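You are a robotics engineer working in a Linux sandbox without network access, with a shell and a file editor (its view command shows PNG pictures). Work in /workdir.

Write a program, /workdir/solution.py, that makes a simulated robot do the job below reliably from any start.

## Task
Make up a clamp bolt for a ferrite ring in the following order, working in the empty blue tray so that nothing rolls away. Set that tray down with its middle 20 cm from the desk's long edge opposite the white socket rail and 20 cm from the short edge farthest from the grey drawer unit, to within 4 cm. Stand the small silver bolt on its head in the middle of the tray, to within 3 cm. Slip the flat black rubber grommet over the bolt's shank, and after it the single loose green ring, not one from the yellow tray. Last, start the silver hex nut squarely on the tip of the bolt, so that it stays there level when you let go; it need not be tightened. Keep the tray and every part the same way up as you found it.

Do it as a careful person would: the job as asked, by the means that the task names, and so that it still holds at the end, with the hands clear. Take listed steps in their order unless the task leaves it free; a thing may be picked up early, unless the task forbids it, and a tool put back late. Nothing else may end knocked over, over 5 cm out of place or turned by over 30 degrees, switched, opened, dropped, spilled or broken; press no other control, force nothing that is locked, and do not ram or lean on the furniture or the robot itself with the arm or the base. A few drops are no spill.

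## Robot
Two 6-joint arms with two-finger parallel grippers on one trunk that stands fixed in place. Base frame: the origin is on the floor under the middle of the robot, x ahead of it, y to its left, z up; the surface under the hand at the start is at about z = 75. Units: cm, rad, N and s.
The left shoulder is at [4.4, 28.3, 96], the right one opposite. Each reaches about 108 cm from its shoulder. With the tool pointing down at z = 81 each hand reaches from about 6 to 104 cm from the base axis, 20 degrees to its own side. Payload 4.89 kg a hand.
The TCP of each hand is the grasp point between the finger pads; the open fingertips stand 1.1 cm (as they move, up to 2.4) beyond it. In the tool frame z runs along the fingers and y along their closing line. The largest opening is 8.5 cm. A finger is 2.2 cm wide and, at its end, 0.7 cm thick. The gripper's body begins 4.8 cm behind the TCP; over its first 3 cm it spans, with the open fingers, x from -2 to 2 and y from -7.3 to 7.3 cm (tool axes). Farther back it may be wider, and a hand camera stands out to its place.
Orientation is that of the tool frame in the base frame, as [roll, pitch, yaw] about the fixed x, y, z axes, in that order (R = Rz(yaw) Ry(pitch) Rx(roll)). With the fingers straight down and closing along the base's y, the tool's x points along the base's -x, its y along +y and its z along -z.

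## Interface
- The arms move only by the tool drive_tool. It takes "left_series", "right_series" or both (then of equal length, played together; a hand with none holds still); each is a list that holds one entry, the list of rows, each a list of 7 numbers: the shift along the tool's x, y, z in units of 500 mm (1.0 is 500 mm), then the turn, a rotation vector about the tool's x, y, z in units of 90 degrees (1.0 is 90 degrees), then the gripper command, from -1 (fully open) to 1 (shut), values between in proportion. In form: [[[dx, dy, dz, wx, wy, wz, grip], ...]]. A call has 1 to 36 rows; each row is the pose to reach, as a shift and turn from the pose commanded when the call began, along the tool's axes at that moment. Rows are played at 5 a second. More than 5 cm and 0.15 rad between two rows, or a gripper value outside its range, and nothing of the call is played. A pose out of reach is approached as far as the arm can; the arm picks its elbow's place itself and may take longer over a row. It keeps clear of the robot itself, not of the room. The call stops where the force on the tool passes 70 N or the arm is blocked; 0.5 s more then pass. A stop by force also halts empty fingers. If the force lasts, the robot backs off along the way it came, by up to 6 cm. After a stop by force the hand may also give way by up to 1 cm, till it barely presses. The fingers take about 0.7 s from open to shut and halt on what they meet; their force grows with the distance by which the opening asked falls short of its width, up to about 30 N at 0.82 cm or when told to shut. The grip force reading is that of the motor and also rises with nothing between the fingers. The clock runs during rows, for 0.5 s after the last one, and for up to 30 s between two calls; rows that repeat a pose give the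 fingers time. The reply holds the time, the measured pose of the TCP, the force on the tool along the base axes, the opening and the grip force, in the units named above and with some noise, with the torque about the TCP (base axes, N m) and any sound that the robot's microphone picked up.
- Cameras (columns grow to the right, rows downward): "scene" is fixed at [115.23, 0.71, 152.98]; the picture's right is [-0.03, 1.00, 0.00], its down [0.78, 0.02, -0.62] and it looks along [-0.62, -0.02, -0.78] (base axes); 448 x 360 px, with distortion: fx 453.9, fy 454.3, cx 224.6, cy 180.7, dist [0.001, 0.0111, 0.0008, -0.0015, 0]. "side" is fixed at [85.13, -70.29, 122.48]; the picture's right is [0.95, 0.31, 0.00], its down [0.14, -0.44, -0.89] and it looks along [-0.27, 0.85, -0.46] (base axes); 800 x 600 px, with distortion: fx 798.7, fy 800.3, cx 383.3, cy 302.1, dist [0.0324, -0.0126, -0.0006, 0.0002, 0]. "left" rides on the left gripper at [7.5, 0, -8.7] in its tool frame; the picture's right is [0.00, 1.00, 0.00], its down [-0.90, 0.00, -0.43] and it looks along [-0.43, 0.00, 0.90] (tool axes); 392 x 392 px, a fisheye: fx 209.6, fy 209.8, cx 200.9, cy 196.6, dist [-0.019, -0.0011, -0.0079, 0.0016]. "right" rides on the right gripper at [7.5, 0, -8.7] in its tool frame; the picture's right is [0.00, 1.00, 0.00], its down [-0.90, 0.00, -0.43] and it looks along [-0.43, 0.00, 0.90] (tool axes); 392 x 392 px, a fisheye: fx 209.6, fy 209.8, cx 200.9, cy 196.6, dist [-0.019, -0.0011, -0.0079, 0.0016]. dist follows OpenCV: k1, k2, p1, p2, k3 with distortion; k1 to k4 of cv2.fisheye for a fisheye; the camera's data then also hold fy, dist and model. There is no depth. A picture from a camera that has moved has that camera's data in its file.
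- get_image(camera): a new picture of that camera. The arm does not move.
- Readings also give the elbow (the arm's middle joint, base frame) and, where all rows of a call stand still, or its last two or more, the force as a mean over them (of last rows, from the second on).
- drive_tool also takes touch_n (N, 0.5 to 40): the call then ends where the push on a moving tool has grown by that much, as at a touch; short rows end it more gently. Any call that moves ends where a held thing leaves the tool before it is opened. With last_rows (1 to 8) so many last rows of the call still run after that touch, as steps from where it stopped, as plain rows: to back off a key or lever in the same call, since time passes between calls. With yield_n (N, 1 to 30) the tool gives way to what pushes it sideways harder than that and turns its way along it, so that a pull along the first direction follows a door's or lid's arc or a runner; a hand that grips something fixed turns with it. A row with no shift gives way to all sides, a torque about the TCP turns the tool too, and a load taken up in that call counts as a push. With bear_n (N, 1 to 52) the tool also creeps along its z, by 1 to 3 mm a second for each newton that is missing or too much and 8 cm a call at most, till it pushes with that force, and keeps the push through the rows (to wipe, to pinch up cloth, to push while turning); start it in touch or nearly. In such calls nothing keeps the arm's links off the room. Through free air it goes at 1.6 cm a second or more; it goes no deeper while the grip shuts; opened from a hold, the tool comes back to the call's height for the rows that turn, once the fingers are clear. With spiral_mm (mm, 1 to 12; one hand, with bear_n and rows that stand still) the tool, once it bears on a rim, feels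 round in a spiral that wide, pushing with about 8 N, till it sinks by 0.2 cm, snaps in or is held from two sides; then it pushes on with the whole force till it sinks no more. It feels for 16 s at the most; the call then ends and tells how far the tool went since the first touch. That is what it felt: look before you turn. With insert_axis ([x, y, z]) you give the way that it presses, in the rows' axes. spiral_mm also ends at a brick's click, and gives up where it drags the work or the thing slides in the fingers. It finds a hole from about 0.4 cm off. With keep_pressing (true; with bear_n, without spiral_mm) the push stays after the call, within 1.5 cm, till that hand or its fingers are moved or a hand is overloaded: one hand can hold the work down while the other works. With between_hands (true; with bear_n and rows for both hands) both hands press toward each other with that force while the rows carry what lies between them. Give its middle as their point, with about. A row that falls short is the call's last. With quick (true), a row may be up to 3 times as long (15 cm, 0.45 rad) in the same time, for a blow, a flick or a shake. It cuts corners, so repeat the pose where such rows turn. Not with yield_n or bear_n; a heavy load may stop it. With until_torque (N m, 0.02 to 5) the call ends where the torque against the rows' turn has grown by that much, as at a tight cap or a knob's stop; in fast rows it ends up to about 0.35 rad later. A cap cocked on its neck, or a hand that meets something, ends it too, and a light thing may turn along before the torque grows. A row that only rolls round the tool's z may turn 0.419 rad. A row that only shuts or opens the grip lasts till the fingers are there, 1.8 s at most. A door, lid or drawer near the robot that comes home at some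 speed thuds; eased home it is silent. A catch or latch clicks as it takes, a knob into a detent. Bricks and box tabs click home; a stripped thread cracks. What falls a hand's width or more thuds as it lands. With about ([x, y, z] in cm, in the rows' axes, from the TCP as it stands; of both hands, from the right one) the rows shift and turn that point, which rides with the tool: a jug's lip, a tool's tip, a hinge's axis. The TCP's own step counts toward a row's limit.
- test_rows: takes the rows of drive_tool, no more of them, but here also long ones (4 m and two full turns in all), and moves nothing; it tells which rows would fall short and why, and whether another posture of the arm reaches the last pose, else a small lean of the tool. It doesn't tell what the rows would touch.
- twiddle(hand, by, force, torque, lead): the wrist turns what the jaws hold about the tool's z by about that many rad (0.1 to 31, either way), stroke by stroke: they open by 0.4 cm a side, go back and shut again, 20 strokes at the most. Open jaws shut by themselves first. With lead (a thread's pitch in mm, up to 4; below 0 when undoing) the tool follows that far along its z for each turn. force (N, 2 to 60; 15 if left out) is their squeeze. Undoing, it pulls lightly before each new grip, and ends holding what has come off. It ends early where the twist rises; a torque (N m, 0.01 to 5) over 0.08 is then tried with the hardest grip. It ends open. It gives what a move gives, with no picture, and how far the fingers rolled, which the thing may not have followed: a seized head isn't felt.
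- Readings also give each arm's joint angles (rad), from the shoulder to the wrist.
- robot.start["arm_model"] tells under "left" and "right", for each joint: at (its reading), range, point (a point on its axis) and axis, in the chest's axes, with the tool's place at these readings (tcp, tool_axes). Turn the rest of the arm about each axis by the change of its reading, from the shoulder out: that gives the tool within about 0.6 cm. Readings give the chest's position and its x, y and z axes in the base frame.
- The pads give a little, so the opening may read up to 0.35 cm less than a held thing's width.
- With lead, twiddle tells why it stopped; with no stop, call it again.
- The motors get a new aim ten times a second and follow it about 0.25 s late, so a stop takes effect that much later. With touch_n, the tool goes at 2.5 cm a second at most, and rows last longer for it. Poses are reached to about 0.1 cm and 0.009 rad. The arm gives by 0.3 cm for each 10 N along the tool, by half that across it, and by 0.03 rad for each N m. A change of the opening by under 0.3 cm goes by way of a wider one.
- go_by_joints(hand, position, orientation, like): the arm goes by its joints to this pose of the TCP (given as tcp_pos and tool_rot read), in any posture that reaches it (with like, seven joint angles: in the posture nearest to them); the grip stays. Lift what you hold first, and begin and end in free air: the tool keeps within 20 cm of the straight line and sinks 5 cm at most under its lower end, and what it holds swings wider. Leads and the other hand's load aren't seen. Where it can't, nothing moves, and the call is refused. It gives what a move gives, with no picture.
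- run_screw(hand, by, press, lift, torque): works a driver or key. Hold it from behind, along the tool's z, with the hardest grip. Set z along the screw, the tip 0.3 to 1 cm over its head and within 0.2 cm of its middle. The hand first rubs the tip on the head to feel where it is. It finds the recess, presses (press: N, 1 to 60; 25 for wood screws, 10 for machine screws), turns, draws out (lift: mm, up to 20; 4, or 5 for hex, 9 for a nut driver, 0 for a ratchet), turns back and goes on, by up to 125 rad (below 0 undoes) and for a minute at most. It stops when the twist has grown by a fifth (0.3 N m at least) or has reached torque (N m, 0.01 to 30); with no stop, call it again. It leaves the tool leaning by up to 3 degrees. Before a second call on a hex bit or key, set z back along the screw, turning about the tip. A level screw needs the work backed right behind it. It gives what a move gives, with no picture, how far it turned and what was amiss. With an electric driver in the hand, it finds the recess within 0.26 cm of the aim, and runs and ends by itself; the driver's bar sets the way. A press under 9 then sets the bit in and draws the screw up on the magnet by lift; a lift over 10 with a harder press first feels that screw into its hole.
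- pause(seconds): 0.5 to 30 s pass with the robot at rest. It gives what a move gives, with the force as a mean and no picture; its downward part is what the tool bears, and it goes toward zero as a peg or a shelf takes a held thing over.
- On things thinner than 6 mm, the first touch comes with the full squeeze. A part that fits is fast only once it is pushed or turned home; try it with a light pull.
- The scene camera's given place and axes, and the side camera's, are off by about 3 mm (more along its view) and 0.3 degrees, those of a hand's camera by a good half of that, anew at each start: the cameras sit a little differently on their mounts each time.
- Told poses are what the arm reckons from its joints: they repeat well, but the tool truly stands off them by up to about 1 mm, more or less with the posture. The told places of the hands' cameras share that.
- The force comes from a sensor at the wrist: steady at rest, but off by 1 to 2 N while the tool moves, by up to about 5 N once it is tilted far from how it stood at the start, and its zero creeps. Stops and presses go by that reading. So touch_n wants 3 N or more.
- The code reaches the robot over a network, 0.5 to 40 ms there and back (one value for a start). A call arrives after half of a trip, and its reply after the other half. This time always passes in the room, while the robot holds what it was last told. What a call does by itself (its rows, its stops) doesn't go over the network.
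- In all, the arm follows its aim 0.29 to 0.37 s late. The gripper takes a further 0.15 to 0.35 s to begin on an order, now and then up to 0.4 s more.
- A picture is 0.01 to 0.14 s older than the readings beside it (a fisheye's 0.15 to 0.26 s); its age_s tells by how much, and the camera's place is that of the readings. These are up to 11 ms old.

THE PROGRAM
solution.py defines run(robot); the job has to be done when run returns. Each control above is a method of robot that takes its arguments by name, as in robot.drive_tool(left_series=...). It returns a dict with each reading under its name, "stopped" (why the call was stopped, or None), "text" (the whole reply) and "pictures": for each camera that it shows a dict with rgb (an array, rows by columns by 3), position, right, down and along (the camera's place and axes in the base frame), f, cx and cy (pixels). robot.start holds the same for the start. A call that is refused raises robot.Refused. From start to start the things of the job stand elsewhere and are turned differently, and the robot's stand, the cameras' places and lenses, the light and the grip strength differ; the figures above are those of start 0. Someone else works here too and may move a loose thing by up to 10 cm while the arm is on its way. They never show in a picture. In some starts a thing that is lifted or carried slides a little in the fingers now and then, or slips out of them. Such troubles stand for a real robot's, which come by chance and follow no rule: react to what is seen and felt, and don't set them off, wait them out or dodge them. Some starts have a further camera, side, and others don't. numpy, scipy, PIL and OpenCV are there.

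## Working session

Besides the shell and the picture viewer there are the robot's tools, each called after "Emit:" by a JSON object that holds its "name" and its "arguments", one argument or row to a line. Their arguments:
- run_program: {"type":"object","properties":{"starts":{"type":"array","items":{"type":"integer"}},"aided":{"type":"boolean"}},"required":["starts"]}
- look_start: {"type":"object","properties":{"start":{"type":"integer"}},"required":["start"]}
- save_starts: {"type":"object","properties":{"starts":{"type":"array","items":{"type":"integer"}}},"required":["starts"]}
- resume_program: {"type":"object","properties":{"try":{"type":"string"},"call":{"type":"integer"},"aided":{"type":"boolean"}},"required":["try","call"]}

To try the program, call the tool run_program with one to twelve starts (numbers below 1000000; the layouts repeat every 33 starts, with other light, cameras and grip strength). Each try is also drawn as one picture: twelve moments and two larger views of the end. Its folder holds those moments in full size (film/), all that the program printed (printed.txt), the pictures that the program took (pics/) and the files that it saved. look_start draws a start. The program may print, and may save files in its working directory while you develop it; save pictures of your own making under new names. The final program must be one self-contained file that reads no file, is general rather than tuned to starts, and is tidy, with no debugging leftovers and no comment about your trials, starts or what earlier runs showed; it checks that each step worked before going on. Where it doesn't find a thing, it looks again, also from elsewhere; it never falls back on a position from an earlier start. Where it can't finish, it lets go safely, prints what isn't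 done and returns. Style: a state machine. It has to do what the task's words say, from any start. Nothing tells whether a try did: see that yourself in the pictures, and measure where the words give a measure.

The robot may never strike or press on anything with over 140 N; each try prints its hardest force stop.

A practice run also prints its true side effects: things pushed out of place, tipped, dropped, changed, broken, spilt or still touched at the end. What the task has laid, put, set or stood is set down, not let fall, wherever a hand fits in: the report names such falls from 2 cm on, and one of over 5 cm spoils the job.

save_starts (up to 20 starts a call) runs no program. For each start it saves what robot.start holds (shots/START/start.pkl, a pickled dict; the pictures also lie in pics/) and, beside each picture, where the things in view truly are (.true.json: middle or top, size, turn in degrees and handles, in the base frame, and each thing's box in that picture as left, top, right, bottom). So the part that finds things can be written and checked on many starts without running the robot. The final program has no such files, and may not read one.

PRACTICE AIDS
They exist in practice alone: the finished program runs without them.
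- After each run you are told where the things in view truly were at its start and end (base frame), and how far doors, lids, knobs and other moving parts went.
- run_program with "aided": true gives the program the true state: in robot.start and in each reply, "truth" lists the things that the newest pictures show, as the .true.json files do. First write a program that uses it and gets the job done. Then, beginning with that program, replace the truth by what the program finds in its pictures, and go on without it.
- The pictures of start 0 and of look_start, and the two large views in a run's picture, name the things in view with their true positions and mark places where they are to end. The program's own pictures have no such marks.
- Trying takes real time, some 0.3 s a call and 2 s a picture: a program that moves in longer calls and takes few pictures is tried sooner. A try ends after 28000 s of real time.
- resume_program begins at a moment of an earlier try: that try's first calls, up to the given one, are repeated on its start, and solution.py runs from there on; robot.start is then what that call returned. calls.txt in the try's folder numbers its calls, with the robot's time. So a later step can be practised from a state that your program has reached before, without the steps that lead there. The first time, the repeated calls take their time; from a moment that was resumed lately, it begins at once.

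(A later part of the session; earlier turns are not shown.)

View /workdir/runs/032_start222/film.png

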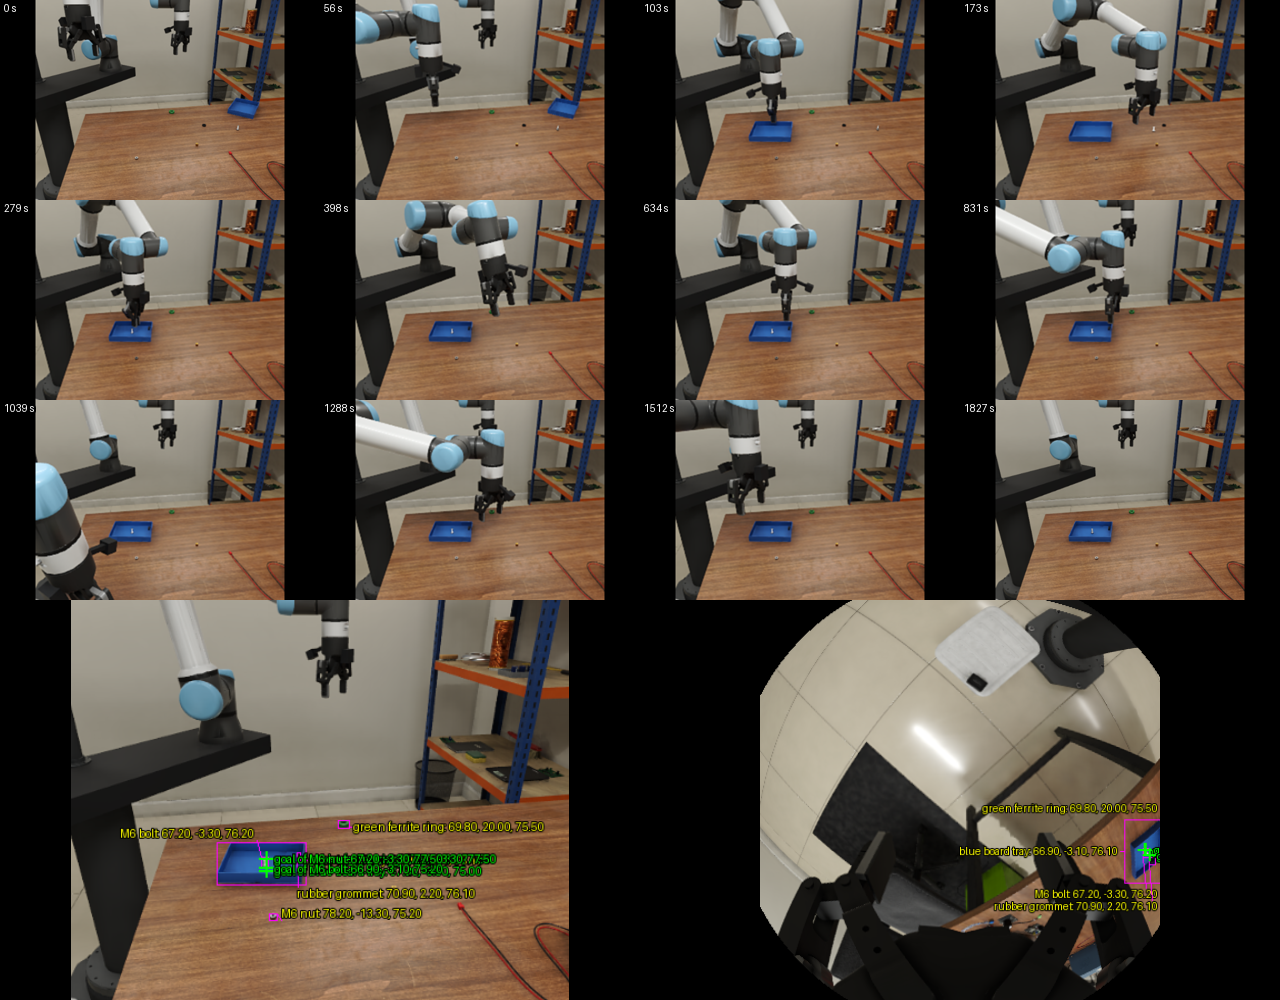

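```bash
cd /workdir && wc -l src/*.py && cat build.sh && cat src/a_head.py src/f_arm.py
```

```text
  117 src/a_head.py
   85 src/b_view.py
   53 src/c_spots.py
  270 src/d_match.py
   75 src/e_big.py
  187 src/f_arm.py
  583 src/g_job.py
 1370 total
#!/bin/sh
cd /workdir
if [ "$1" = final ]; then cat src/*.py > solution.py; else cat src/*.py dev/rec.py $2 > solution.py; fi
python -m py_compile solution.py && wc -l solution.py
"""Make up a clamp bolt in the blue tray: tray, bolt, grommet, ferrite ring, nut.

Things are found with the hand cameras by fitting their known shapes to the pictures.
Lengths are in cm and angles in rad, in the robot's base frame.
"""
from collections import Counter
from copy import copy
from dataclasses import dataclass, replace
from enum import Enum, auto
from itertools import product

import cv2
import numpy as np
from numpy.lib.stride_tricks import sliding_window_view
from scipy.optimize import least_squares
from scipy.spatial.transform import Rotation

DESK_Z = 75.0
DESK_SIZE = np.array([80.0, 160.0])
TRAY_GOAL = np.array([20.0, 20.0])  # from the desk's corner away from the rail and the drawers
TRAY_HALF = np.array([7.5, 5.5])
TRAY_HEIGHT = 2.2
TRAY_SKIN = 0.2
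TRAY_FLOOR = DESK_Z + TRAY_SKIN

FULL_OPENING = 8.5
FINGER_HALF = 1.1
FINGER_THICK = 1.3  # at the height of the tray's rim
HOVER = 3.4  # this far above the ground the fingers clear the tray's rim and the stack
RAISING_TILTS = -0.95, 0.5  # of the hand, as it takes up a fallen bolt and as it stands it on its head


@dataclass(frozen=True)
class Prism:
    """An upright piece of a part: round, six-sided, or a box that spans a stretch along the part's yaw."""

    sides: int
    radius: float  # half its width
    hole: float
    foot: float
    top: float
    span: tuple = (0.0, 0.0)

    def corners(self, yaw):
        around = 1.16 * self.radius * unit(yaw + np.arange(12) * np.pi / 6).T
        if self.sides == 4:
            around = turned(list(product(self.span, (-self.radius, self.radius))), yaw)
        return np.vstack([at(around, self.foot), at(around, self.top)])

    def outside(self, xy, yaw):
        """How far these points are outside its wall."""
        if self.sides == 0:
            return np.hypot(xy[..., 0], xy[..., 1]) - self.radius
        if self.sides == 4:
            along, across = (xy @ np.float32(unit(yaw + a)) for a in (0, np.pi / 2))
            return np.maximum(np.maximum(self.span[0] - along, along - self.span[1]), np.abs(across) - self.radius)
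        return np.max([np.abs(xy @ np.float32(unit(yaw + (k + 0.5) * np.pi / 3))) for k in range(3)], 0) - self.radius


SHAPES = {
    "bolt": (Prism(6, 0.5, 0.0, 0.0, 0.4), Prism(0, 0.3, 0.0, 0.4, 2.0)),
    "grommet": (Prism(0, 0.8, 0.41, 0.0, 0.5),),
    "ring": (Prism(0, 1.13, 0.73, 0.0, 1.0),),
    "nut": (Prism(6, 0.5, 0.26, 0.0, 0.5),),
    "spacer": (Prism(6, 0.4, 0.18, 0.0, 1.0),),
    "fallen bolt": (Prism(4, 0.52, 0.0, 0.25, 0.75, (-1.0, -0.6)), Prism(4, 0.33, 0.0, 0.75, 0.98, (-0.95, -0.55)),
                    Prism(4, 0.29, 0.0, 0.25, 0.5, (-0.6, 1.0)), Prism(4, 0.15, 0.0, 0.5, 0.66, (-0.6, 1.0))),
}
COLOURS = {"bolt": "silver", "grommet": "black", "ring": "green", "nut": "silver", "fallen bolt": "silver"}
LEAST_MATCH = {"bolt": 0.63, "grommet": 0.45, "ring": 0.45, "nut": 0.63, "spacer": 0.45, "fallen bolt": 0.7}
# How each is handled: (width between the pads, height of the fingertips above its foot, height of carrying).
GRIPS = {
    "tray": (0.2, 0.8, 3.0),
    "bolt": (0.58, 0.6, 3.3),
    "grommet": (1.56, 0.12, 2.7),
    "ring": (2.35, 0.3, 3.0),
    "nut": (1.02, 0.12, 2.7),
    "fallen bolt": (1.08, 0.08, 2.9),
}
# The turns of the hand, in degrees, at which a part is gripped one after the other to centre it.
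GRIP_TURNS = {"bolt": (0, 90), "grommet": (0, 90, 0), "ring": (0,), "nut": (0, 60, 120)}
# The finished stack from the bottom up, with the height of each foot above the tray's floor.
SEATS = {"bolt": 0.0, "grommet": 0.4, "ring": 0.9, "nut": 2.0}
LEAST_GAIN = 0.18  # a part is on the stack if it explains this share of what the stack without it leaves unexplained


class Setback(Exception):
    """A step did not work."""


def wrap(angle, period=2 * np.pi):
    return (angle + period / 2) % period - period / 2


def unit(angle):
    return np.array([np.cos(angle), np.sin(angle)])


def turned(xy, angle):
    c, s = unit(angle)
    return np.asarray(xy) @ np.array([[c, s], [-s, c]])


def at(xy, z):
    xy = np.asarray(xy, float)
    return np.concatenate([xy, np.full(xy.shape[:-1] + (1,), z)], -1)


def apart(a, b):
    return float(np.linalg.norm(np.subtract(a, b)))


def fingertip(opening):
    """How far the fingers reach beyond the TCP."""
    return np.interp(opening, [2.3, 3.5, 5.0, FULL_OPENING], [2.42, 2.32, 2.11, 1.1])


@dataclass(frozen=True)
class Pose:
    """The fingers point down and close across the heading; a tilt leans them along the heading."""

    pos: np.ndarray
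    heading: float
    tilt: float = 0.0

    @property
    def axes(self):
        (c, s), (ct, st) = unit(self.heading), unit(self.tilt)
        return np.array([[-ct * c, -s, st * c], [-ct * s, c, st * s], [-st, 0.0, -ct]])

    def shifted(self, xy=(0.0, 0.0), z=0.0):
        return replace(self, pos=self.pos + at(xy, z))

    @staticmethod
    def putting(offset, place, heading, tilt=0.0):
        """The pose that puts a point, given in the tool frame, at a place."""
        return Pose(place - Pose(place, heading, tilt).axes @ offset, heading, tilt)

    @staticmethod
    def gripping(xy, z, heading, tilt, opening):
        """The pose that has the fingers around xy with their lowest, rounded, corner at z."""
        radius, side = 0.4, np.clip(tilt / 0.1, -1, 1)
        pose = Pose.putting([0.45 * side, 0, fingertip(opening) - radius], at(xy, z + radius), heading, tilt)
        return pose.shifted(z=(FINGER_HALF - radius - 0.45) * abs(np.sin(tilt)))


def turn_between(axes, other):
    return Rotation.from_matrix(axes.T @ other).as_rotvec()


class Arm:
    """One arm with its gripper and its camera."""

    def __init__(self, robot, name):
        self.robot, self.name = robot, name
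        model, chest = robot.start["arm_model"][name], np.array(robot.start["chest position"])
        point, axis = np.array(model["point"]), np.array(model["axis"])
        self.base = chest + point[0]
        self.length = sum(np.linalg.norm(np.cross(point[b] - point[a], axis[1])) for a, b in ((1, 3), (3, 4)))
        self.sidestep = (point[5] - point[0]) @ axis[1]
        self.link = abs((point[6] - point[5]) @ axis[5])
        self.hand = abs((model["tcp"] - point[5]) @ axis[6])
        self.asked = FULL_OPENING
        self.load = None  # the opening on the thing that is held
        self.bias = np.zeros(3)  # how far off its camera is told to be, in the tool frame
        self.read(robot.start)
        self.camera = self.in_hand(robot.start["pictures"][name]["position"])

    def read(self, reply, place=None, frame=None):
        """The arm scatters about its aim. Rows count from that aim, so pose and frame follow the readings only in part."""
        self.tcp = np.array(reply[f"{self.name}_tcp_pos"], float)
        self.axes = Rotation.from_euler("xyz", reply[f"{self.name}_tool_rot"]).as_matrix()
        self.opening = reply[f"{self.name}_width"]
        if place is None or reply["stopped"] or apart(place, self.tcp) > 0.2:
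            place, frame = self.tcp, self.axes
        self.frame = frame = frame @ Rotation.from_rotvec(0.3 * turn_between(frame, self.axes)).as_matrix()
        heading, tilt = np.arctan2(-frame[0, 1], frame[1, 1]), np.arctan2(-frame[2, 0], -frame[2, 2])
        self.pose = Pose(place + 0.3 * (self.tcp - place), heading, tilt)

    def in_hand(self, point):
        return (point - self.tcp) @ self.axes

    def wrist(self, pose):
        return pose.pos - self.hand * pose.axes[:, 2] - self.base

    def bearing(self, wrist):
        """The heading of the plane in which the arm bends."""
        return np.arctan2(wrist[1], wrist[0]) - np.arcsin(np.clip(self.sidestep / np.hypot(*wrist[:2]), -1, 1))

    def strain(self, pose):
        """How awkward a pose is for this arm: infinite if out of reach."""
        wrist, axes = self.wrist(pose), pose.axes
        c, s = unit(self.bearing(wrist))
        x, y, z = axes[:, 2]
        link = np.array([-z * c, -z * s, x * c + y * s])
        link /= np.linalg.norm(link)
        stretch = apart(wrist, self.link * link + self.sidestep * np.array([-s, c, 0])) / self.length
        roll = abs(np.arctan2(axes[:, 1] @ link, -axes[:, 0] @ link))
        return 0.5 * stretch + 0.03 * roll if 0.3 < stretch < 0.97 and roll < 2.8 else np.inf

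    def can_roll(self, poses):
        """Whether the wrist gets from each of these headings to the next by the short way."""
        rolls = [wrap(p.heading - self.bearing(self.wrist(p))) for p in poses]
        return max(np.abs(rolls)) < 2.7 and np.all(np.abs(np.diff(rolls)) < np.pi)

    def path(self, goal, step):
        """Poses up to the goal. The wrist goes straight and never rolls through its limit."""
        ends = self.pose, goal
        wrists = [self.wrist(p) for p in ends]
        rolls = [wrap(p.heading - self.bearing(w)) for p, w in zip(ends, wrists)]
        turn = abs(rolls[1] + self.bearing(wrists[1]) - rolls[0] - self.bearing(wrists[0]))
        lean = abs(goal.tilt - self.pose.tilt)
        length = apart(*wrists) + self.hand * (lean + turn * max(abs(p.tilt) for p in ends))
        count = int(np.ceil(max(length / step, (np.hypot(turn, lean) + 0.3 * apart(*wrists) / 50) / 0.13, 1)))
        first, last = ([*w[:2], p.pos[2], r, p.tilt] for w, p, r in zip(wrists, ends, rolls))
        poses = []
        for *wrist, z, roll, tilt in np.linspace(first, last, count + 1)[1:]:
            heading = self.bearing(wrist) + roll
            poses.append(Pose(at(self.base[:2] + wrist + self.hand * np.sin(tilt) * unit(heading), z), heading, tilt))
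        return poses

    def drive(self, places, frames=None, openings=None, **options):
        """Play these rows in one call; tells why the robot stopped it, if it did."""
        frames = frames or [self.frame] * len(places)
        openings = [self.asked] * len(places) if openings is None else openings
        self.asked = openings[-1]
        rows = np.array([
            [*(place - self.pose.pos) @ self.frame / 50, *turn_between(self.frame, frame) / (np.pi / 2),
             1 - 2 * opening / FULL_OPENING]
            for place, frame, opening in zip(places, frames, openings)]).tolist()
        try:
            reply = self.robot.drive_tool(**{f"{self.name}_series": [rows]}, **options)
        except self.robot.Refused as refusal:
            raise Setback(f"the move was refused: {refusal}") from refusal
        self.read(reply, places[-1], frames[-1])
        if self.load and (self.opening < self.load - min(0.25, 0.6 * self.load) or "left the tool" in str(reply["stopped"])):
            self.load = None
            raise Setback("the load slipped out of the fingers")
        return reply["stopped"]

    def move(self, goal, step=4.5):
        while True:
            poses = self.path(goal, step)
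            rows = poses[:33] + poses[:33][-1:] * 3
            stopped = self.drive([p.pos for p in rows], [p.axes for p in rows])
            if stopped or apart(self.pose.pos, rows[-1].pos) > 1.0:
                raise Setback(f"the {self.name} arm did not get there: {stopped or 'out of reach'}")
            if len(poses) <= 33:
                return

    def travel(self, goal, opening=FULL_OPENING):
        """Take the empty hand somewhere, well above the things on the desk."""
        clear = DESK_Z + 8.0
        if self.pose.pos[2] < clear - 1:
            self.move(self.pose.shifted(z=clear - self.pose.pos[2]))
        self.asked = opening
        if goal.pos[2] < clear - 1:
            self.move(goal.shifted(z=clear - goal.pos[2]))
        self.move(goal)

    def settle(self, goal, offset):
        """Come down to a pose again and again till a point of the load, given in the tool frame, is right in place."""
        for attempt in range(8):
            if attempt:
                self.move(goal.shifted(z=0.3))
            self.move(goal)
            if apart((self.tcp + self.axes @ offset)[:2], (goal.pos + goal.axes @ offset)[:2]) < 0.03:
                return

    def lower(self, z, beyond=0.6):
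        """Go slowly straight down to a height, and a little beyond, till something is touched.
        Returns how far above that height the touch was, or None if there was none."""
        height = np.inf
        for _ in range(4):
            depth = self.pose.pos[2] - z + beyond
            depths = np.linspace(0, depth, int(np.clip(depth / 0.06, 1, 36)) + 1)[1:]
            if not self.drive([self.pose.shifted(z=-d).pos for d in depths], touch_n=4):
                return None
            before, height = height, self.tcp[2] - z
            if height < 0.2 or before - height < 0.1:
                break
        return height

    def close(self, width):
        """Grip a thing of about this width; tells whether that is what the fingers met.
        They close by small steps, as a light part would jump and sit askew if they struck it."""
        steps = np.arange(max(width - 0.6, 0.0), self.asked - 0.3, 0.33)[::-1]
        openings = np.append(np.repeat(steps, 4), [steps[-1]] * 4)[-36:]
        self.drive([self.pose.pos] * len(openings), openings=openings)
        self.load = self.opening if max(width - 0.15, 0.1) < self.opening < width + 0.15 else None
        return self.load is not None

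    def release(self, gap=1.0):
        self.asked, self.load = min(self.opening + gap, FULL_OPENING), None
        self.drive([self.pose.pos] * 7)

    def park(self):
        self.travel(Pose(np.array([45.0, 1.25 * self.base[1], DESK_Z + 23]), 0.0))

    def look(self):
        picture = self.robot.get_image(camera=self.name)["pictures"][self.name]
        return View(picture, self.tcp, self.axes, self.opening, self.bias)
```

```bash
cd /workdir && sed -n 1,420p src/g_job.py
```

```text
HEADINGS = np.radians(np.arange(0, 360, 10))
TILTS = np.array([0.0, -0.1, 0.1, -0.2, 0.2, -0.3, 0.3, -0.4, 0.4, -0.5, 0.5, -0.6])


@dataclass(frozen=True)
class Grip:
    """A way to take hold of a thing."""

    arm: Arm
    heading: float
    width: float
    tilt: float = 0.0
    along: float = 0.0  # how far the fingers stand off the thing's middle, along the heading
    turns: tuple = (0.0,)  # the hand grips once at each of these turns from the heading

    @property
    def opening(self):
        return max(self.width, 1.0) + 1.2

    def pose(self, xy, z, opening, turn=0.0):
        return Pose.gripping(xy + self.along * unit(self.heading), z, self.heading + turn, self.tilt, opening)

    def poses(self, part):
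        poses = [self.pose(part.xy, part.z, self.opening, turn) for turn in self.turns]
        return [*poses, poses[0].shifted(z=6)]

    def room(self, xy, obstacles):
        """The gap between the fingers and the nearest obstacle."""
        lean, gap = TRAY_HEIGHT * np.tan(self.tilt), np.inf
        for turn in np.unique(np.linspace(min(self.turns), max(self.turns), 7)):
            along, across = (turned(obstacles - xy, -self.heading - turn) - [self.along, 0]).T
            past = np.maximum(along - max(-lean, 0), -along - max(lean, 0)) - FINGER_HALF
            aside = np.maximum(np.abs(across) - self.opening / 2 - FINGER_THICK, self.width / 2 - np.abs(across))
            gap = np.hypot(np.maximum(past, 0), np.maximum(aside, 0)).min(initial=gap)
        return gap

    def hindrance(self, xy, obstacles):
        """How much obstacles are in the way of the fingers and of the camera."""
        along, across = turned(obstacles - xy, -self.heading).T
        hidden = np.any((along > -2.2) & (along < 0) & (np.abs(across) < 0.8))
        room = self.room(xy, obstacles)
        return 2 * max(1.2 - room, 0) ** 2 + 3 * (room < 0.12) + hidden


def ways_to_grip(part):
    """The headings at which a part can be gripped, each with the width that the pads meet."""
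    width = GRIPS[part.kind][0]
    if part.kind == "fallen bolt":
        return [(part.yaw + k * np.pi / 2, 2.05 if k % 2 else width) for k in range(4)]
    if part.kind == "nut":  # flats first; a nut that is gripped askew turns itself square
        return [(part.yaw + (k + 0.5) * np.pi / 3, width) for k in range(6)]
    return [(heading, width) for heading in HEADINGS]


def tray_walls(tray):
    steps = np.linspace(-1, 1, 41)
    return tray.place((TRAY_HALF - TRAY_SKIN / 2) * [p for s in steps for p in ((s, -1), (s, 1), (-1, s), (1, s))])


def without_tray(view, tray):
    return view.without(np.vstack([at(tray_walls(tray), DESK_Z + rise) for rise in (0, TRAY_HEIGHT)]))


@dataclass(frozen=True)
class Hold:
    """Something in the fingers."""

    kind: str
    offset: np.ndarray  # the middle of its foot, in the tool frame
    turn: float = 0.0  # its yaw from the hand's heading


class State(Enum):
    FIND_DESK = auto()
    SURVEY = auto()
    SET_TRAY = auto()
    STAND_BOLT = auto()
    ADD_GROMMET = auto()
    ADD_RING = auto()
    START_NUT = auto()
    TAKE_OFF_NUT = auto()
    INSPECT = auto()
    LET_GO = auto()
    DONE = auto()
    GIVE_UP = auto()


MIDDLE = [(0.0, 0.0)]
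ASIDE = [(way * x, 0.0) for way in (-1, 1) for x in (3.7, 3.9, 4.1, 4.3)]  # places in the tray beside the stack
BUILD = [State.STAND_BOLT, State.ADD_GROMMET, State.ADD_RING, State.START_NUT, State.DONE]


class Job:
    """The state machine. Each state's method returns the next state; a Setback leads to LET_GO."""

    TRIES = 10

    def __init__(self, robot):
        self.arms = [Arm(robot, "right"), Arm(robot, "left")]
        self.arm = None  # the one at work
        self.tries = Counter()
        self.corner = None
        self.tray = None  # while it stands at its goal
        self.tray_leads = []
        self.spots = []
        self.whereabouts = {}  # where each kind of part was last seen or left
        self.stack = []
        self.fitter = None  # the arm that builds the stack
        self.axis = None  # the bolt's place
        self.hold = None
        self.misses = []  # poses in which something didn't work

    def run(self):
        handlers = {
            State.FIND_DESK: self.find_desk,
            State.SURVEY: self.survey,
            State.SET_TRAY: self.set_tray,
            State.STAND_BOLT: self.stand_bolt,
            State.ADD_GROMMET: lambda: self.mount("grommet"),
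            State.ADD_RING: lambda: self.mount("ring"),
            State.START_NUT: lambda: self.mount("nut"),
            State.TAKE_OFF_NUT: self.take_off_nut,
            State.INSPECT: self.inspect,
            State.LET_GO: self.let_go,
        }
        state = State.FIND_DESK
        while state in handlers:
            self.tries[state] += 1
            if self.tries[state] > self.TRIES * (5 if state in (State.INSPECT, State.LET_GO) else 1):
                print(f"Giving up at {state.name}.")
                state = State.GIVE_UP
                break
            try:
                state = handlers[state]()
            except Setback as setback:
                print(f"{state.name}: {setback}")
                state = State.LET_GO
        self.finish(state)

    # Places

    def on_desk(self, xy):
        local = self.corner.local(xy)
        return np.all((local > 0) & (local < DESK_SIZE), -1)

    def in_tray(self, xy, inset=0.3):
        return np.all(np.abs(self.tray.local(xy)) < TRAY_HALF - inset, -1)

    def level(self, xy):
        return TRAY_FLOOR if self.tray and self.in_tray(xy, 0.0) else DESK_Z

    def within_reach(self, xy):
        return min(apart(xy, arm.base[:2]) for arm in self.arms) < 104

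    def fixtures(self):
        """The outlines of the tray and of the stack."""
        return np.vstack([tray_walls(self.tray), *(part.corners[:, :2] for part in self.stack)])

    def use(self, arm):
        if arm is not self.arm:
            for other in [self.arm] if self.arm else self.arms:
                if other is not arm:
                    other.park()
            self.arm = arm

    def easiest(self, options, needed=True):
        """Of options (cost, arm, poses, result), the result of the cheapest whose poses are all within reach.
        What hasn't worked from one side is rather tried from another."""
        best, choice = np.inf, None
        for cost, arm, poses, result in options:
            cost += 0.1 * (arm is not self.arm)
            if cost < best:
                heading, xy = poses[0].heading, poses[0].pos[:2]
                cost += max(arm.strain(p) for p in poses) + 0.02 * abs(wrap(heading - arm.pose.heading))
                cost += 0.25 * sum(apart(xy, m.pos[:2]) < 5 and abs(wrap(heading - m.heading)) < 0.6 for m in self.misses)
                if cost < best:
                    best, choice = cost, result
        if needed and choice is None:
            raise Setback("no hand can get at it")
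        return choice

    # Looking

    def look_at(self, xy, distance, slants, headings=HEADINGS):
        """A picture in which this place is at one of these slants from the way that the fingers point."""
        def options():
            for tilt, slant, heading, arm in product(TILTS, slants, headings, self.arms):
                ray = distance * np.array([-np.sin(slant), 0, np.cos(slant)])
                pose = Pose.putting(arm.camera + ray, at(xy, DESK_Z), heading, tilt)
                yield abs(tilt) + 0.7 * max(tilt, 0) + 0.3 * (slant < 0), arm, [pose], (arm, pose)

        arm, pose = self.easiest(options())
        self.use(arm)
        arm.travel(pose)
        return arm.look()

    def look_closely(self, xy):
        """A picture that shows a place a little from the side, and not from behind the tray's wall or the stack."""
        near = [point - xy for point in self.fixtures() if apart(point, xy) < 2.5]
        if near:
            return self.look_at(xy, 17, [0.35], np.arctan2(*np.mean(near, 0)[::-1]) + np.linspace(-0.5, 0.5, 5))
        return self.look_at(xy, 17, [0.35, -0.27])

    def uncluttered(self, view, z, loose=None):
        """A view of loose parts on this level, with the tray or the stack painted over."""
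        if z == DESK_Z:
            return without_tray(view, self.tray)
        return view.without(np.vstack([part.corners for part in self.stack]), loose) if self.stack else view

    def spots_in(self, view):
        """The spots in a view, and the obstacles on the desk."""
        if not self.tray:
            return find_spots(view, self.on_desk)
        outside, obstacles = find_spots(self.uncluttered(view, DESK_Z), self.on_desk)
        inside, _ = find_spots(self.uncluttered(view, TRAY_FLOOR), self.in_tray)
        spots = [s for s in outside if not self.in_tray(s.xy)] + [replace(s, colour=None) for s in inside]
        return spots, obstacles[~self.in_tray(obstacles, -2.5)]  # the tray's shadow is no obstacle

    def scan(self, shift=0.0):
        """Look over all of the desk that is within reach."""
        self.spots, self.tray_leads = [], []
        for row, across in enumerate(np.arange(12.0, DESK_SIZE[0], 20) + shift):
            for along in (np.arange(12.0, DESK_SIZE[1], 21) + shift)[::-1 if row % 2 else 1]:
                xy = self.corner.place([across, along])
                if self.within_reach(xy):
                    view = self.look_at(xy, 28, [0.15])
                    self.spots += self.spots_in(view)[0]
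                    self.tray_leads += [(area, frame.xy) for area, frame, _ in blue_patches(view)
                                        if 20 < area < 200 and self.on_desk(frame.xy)]

    def leads(self, kinds, least):
        """Places to look for a part: where it was last, and then the clearest spots of its colour."""
        tried = [self.whereabouts[kind] for kind in kinds if kind in self.whereabouts]
        yield from tried
        for _ in range(7):
            spots = [s for s in self.spots if s.colour in (COLOURS[kinds[0]], None) and self.within_reach(s.xy)
                     and all(apart(s.xy, xy) > 1.2 for xy in tried)]
            scores = [(s.weight / 100 + sum(sorted(t.weight for t in spots if apart(s.xy, t.xy) < 1.3)[-2:]) / 2)
                      * 0.8 ** sum(apart(s.xy, m.pos[:2]) < 1.5 for m in self.misses) for s in spots]
            if max(scores, default=0.0) < least:
                return
            tried.append(spots[np.argmax(scores)].xy)
            yield tried[-1]

    def locate(self, *kinds):
        """A loose part of one of these kinds and the obstacles around it, from a close look."""
        for least, shift in ((0.55, 0.0), (0.3, 9.0), (0.05, None)):
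            for xy in self.leads(kinds, least):
                view = self.look_closely(xy)
                spots, obstacles = self.spots_in(view)
                self.spots = [s for s in self.spots if apart(s.xy, xy) > 2.5]
                self.spots += [replace(s, weight=1.5 * s.weight) for s in spots if apart(s.xy, xy) < 13]
                seed = min((s.xy for s in spots if apart(s.xy, xy) < 2.0), key=lambda p: apart(p, xy), default=xy)
                z = self.level(seed)
                rivals = ["spacer", *list(SEATS)[len(self.stack):]] if z == DESK_Z else []
                part = identify(self.uncluttered(view, z, Part(kinds[0], seed, z)), seed, z, {*kinds, *rivals})
                if part and part.kind in kinds and all(apart(part.xy, fitted.xy) > 0.7 for fitted in self.stack):
                    self.whereabouts[part.kind] = part.xy
                    distances = np.linalg.norm(obstacles - part.xy, axis=1)
                    size = np.linalg.norm(part.corners[:, :2] - part.xy, axis=1).max()
                    obstacles = obstacles[(distances > size + 1.2) & (distances < 9) & (z == DESK_Z)]
                    return part, np.vstack([obstacles, self.fixtures()])
                self.misses.append(self.arm.pose)
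            if shift is not None:
                self.scan(shift)
        raise Setback(f"the {kinds[0]} is nowhere to be seen")

    def locate_tray(self):
        for shift in (9.0, None):
            for _, xy in sorted(self.tray_leads, key=lambda lead: -lead[0])[:3]:
                for _ in range(2):
                    view = self.look_at(xy, 25, [0.1])
                    tray, patches = find_tray(view), blue_patches(view)
                    if tray:
                        self.tray_leads = [(np.inf, tray.xy)]
                        return tray, view
                    xy = patches[0][1].xy if patches else xy
            if shift is not None:
                self.scan(shift)
        raise Setback("the tray is nowhere to be seen")

    def measure(self, part):
        """Where a loose part, or the bolt of the stack, stands now, by a new picture from where the hand is."""
        view = self.arm.look()
        if self.stack and part is self.stack[0]:
            parts = self.stack
        else:
            view, parts = self.uncluttered(view, part.z, part), [part]
        found = refine(view, search(view, parts, 0.7))[0]
        if found.match < (0.4 if colour_suits(view, found) else 0.7):
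            raise Setback(f"the {part.kind} is no longer where it was")
        return found

    def opposite_views(self, xy, headings):
        """Two pictures of a place from opposite sides, so that the camera's error cancels."""
        place, arm = at(xy, DESK_Z + 5.2), self.fitter
        heading = self.easiest((0, arm, [Pose(place, h), Pose(place, h + np.pi)], h) for h in headings)
        self.use(arm)
        arm.travel(Pose(place, heading))
        first = arm.look()
        arm.move(Pose(place, heading + np.pi))
        return first, arm.look()

    def find_stack(self, view):
        """The stack as it stands now. It is looked for where it was, and then at each spot in the tray."""
        arm, ahead = self.fitter, np.cos(2 * HEADINGS) > 0.7
        others = [s.xy for s in find_spots(view, self.in_tray)[0] if apart(s.xy, self.axis) > 1.0]
        places = [self.axis, *sorted(others, key=lambda xy: apart(xy, self.axis))[:3]]
        for headings, xy in product((HEADINGS[ahead], HEADINGS[ahead] + np.pi / 2), places):
            stack, parallax = read_stack(self.opposite_views(xy, headings), xy, 0.8 if arm.bias.any() else 1.3)
            if 0 < len(stack) < 3:
                arm.bias = arm.bias + (0.5 if arm.bias.any() else 1.0) * at(parallax / 2, 0) @ arm.axes
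            if stack:
                return stack
        return []

    # Handling

    def any_grip(self, part, obstacles):
        """The easiest grip on a part, with upright fingers if they reach that far."""
        stances = [(tilt, 0.0) for tilt in TILTS] + [(0.0, way * d) for way in (-1, 1) for d in (0.35, 0.6, 0.85)]
        ways, fixtures = ways_to_grip(part), self.fixtures()
        if part.kind != "fallen bolt" and self.in_tray(part.xy, -2.0) and not self.in_tray(part.xy, 2.0):
            ways += [(self.tray.yaw + k * np.pi / 2, GRIPS[part.kind][0]) for k in range(4)]  # along a wall
        grips = (Grip(arm, heading, width, tilt, along)
                 for (tilt, along), (heading, width), arm in product(stances, ways, self.arms))
        return self.easiest(
            (0.7 * (g.tilt != 0) + abs(g.tilt) + max(g.tilt, 0) + 1.5 * g.along**2 + 0.3 * g.width
             + g.hindrance(part.xy, obstacles), g.arm, g.poses(part), g)
            for g in grips if g.room(part.xy, fixtures) > 0.1)

    def centring_grip(self, part, obstacles):
        """Upright grips of the fitter from different sides, which leave a part right between the fingers.
        None where they are out of reach or have no room."""
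        grips = (Grip(self.fitter, heading, width, turns=tuple(way * np.radians(GRIP_TURNS[part.kind])))
                 for (heading, width), way in product(ways_to_grip(part), (1, -1)))
        return self.easiest(((g.hindrance(part.xy, obstacles), g.arm, g.poses(part), g) for g in grips
                             if g.room(part.xy, obstacles) > 0.2 and g.arm.can_roll(g.poses(part))), needed=False)

    def raising_grip(self, bolt):
        """The slanting grip on the shank of a bolt that lies in the tray, or None if there is no room for it."""
        grips = (Grip(arm, bolt.yaw, GRIPS["bolt"][0], RAISING_TILTS[0], 0.3) for arm in self.arms)
        return self.easiest(((0, g.arm, g.poses(bolt), g) for g in grips
                             if bolt.z == TRAY_FLOOR and g.room(bolt.xy, self.fixtures()) > 0.8), needed=False)

    def pick(self, part, grip, height=None):
        """Grip a part where it stands, with the fingertips this high above its foot. Returns its place."""
        arm, height = grip.arm, height or GRIPS[part.kind][1]
        self.use(arm)
        arm.travel(grip.pose(part.xy, part.z + HOVER, grip.opening), grip.opening + 2.5)
        xy = self.measure(part).xy
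        pose = grip.pose(xy, part.z, grip.opening)
        arm.asked = grip.opening
        arm.move(pose.shifted(z=2.6))
        ground = arm.lower(pose.pos[2])
        if ground is None or ground > 0.3:
            raise Setback(f"the fingers did not get down beside the {part.kind}")
        for turn in grip.turns:
            if arm.load:
                arm.release(grip.opening - grip.width)
            pose = grip.pose(xy, part.z + ground + height, grip.width, turn)
            arm.move(pose.shifted(z=0.3))
            arm.move(pose)
            if not arm.close(grip.width):
                self.whereabouts.pop(part.kind, None)
                raise Setback(f"the fingers closed on {arm.opening:.2f} cm, not on the {part.kind}")
            offset = arm.in_hand(at(xy, part.z + ground)) * [1, 0, 1]
            xy = (arm.tcp + arm.axes @ offset)[:2]
        self.spots = [s for s in self.spots if apart(s.xy, part.xy) > 2.0]
        self.hold = Hold(part.kind, offset, part.yaw - arm.pose.heading)
        return xy

    def carry(self, xy, heading, tilt):
        """Lift the load just clear of the tray's rim and take it slowly to above a place."""
        arm, hold = self.arm, self.hold
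        self.whereabouts[hold.kind] = xy
        pose = Pose.putting(hold.offset, at(xy, DESK_Z + GRIPS[hold.kind][2]), heading, tilt)
        arm.move(arm.pose.shifted(z=max(pose.pos[2] - arm.pose.pos[2], 0.3)), 0.8)
        arm.move(pose, 1.2)

    def lower_load(self, z):
        """Lower the load onto a level. Returns how far above that it came to bear."""
        arm = self.arm
        touch = arm.lower(z - (arm.axes @ self.hold.offset)[2])
        if touch is None:
            raise Setback(f"nothing bears the {self.hold.kind}")
        return touch

    def leave(self):
        self.arm.release()
        self.hold = None
        self.arm.move(self.arm.pose.shifted(z=HOVER), 1.0)

    def put_in_tray(self, places, headings=HEADINGS, tilt=None):
        """Set the load down on the tray's floor, at whichever place leaves most room."""
        arm, hold, obstacles = self.arm, self.hold, self.fixtures()
        tilt = arm.pose.tilt if tilt is None else tilt

        def options():
            for xy, heading in product(self.tray.place(places), headings):
                pose = Pose.putting(hold.offset, at(xy, TRAY_FLOOR), heading, tilt)
                room = Grip(arm, heading, arm.opening, tilt, -hold.offset[0] * np.cos(tilt)).room(xy, obstacles)
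                cost = 2 * max(1.2 - room, 0) ** 2 - np.linalg.norm(obstacles - xy, axis=1).min()
                yield cost, arm, [pose, pose.shifted(z=HOVER)], (xy, heading)

        xy, heading = self.easiest(options())
        self.carry(xy, heading, tilt)
        self.lower_load(TRAY_FLOOR)
        self.leave()
        if hold.kind == "bolt":
            self.stack, self.axis = [Part("bolt", xy, TRAY_FLOOR)], xy

    def centre_bolt(self):
        """Let the fingers centre the bolt, which tells its place more exactly than the camera can."""
        bolt = self.stack[0]
        grip = self.centring_grip(bolt, tray_walls(self.tray))
        if not grip:
            raise Setback("there is no room around the bolt")
        self.axis = self.pick(bolt, grip, 0.2 + SEATS[list(SEATS)[len(self.stack)]])
        self.stack = [replace(part, xy=self.axis) for part in self.stack]
```

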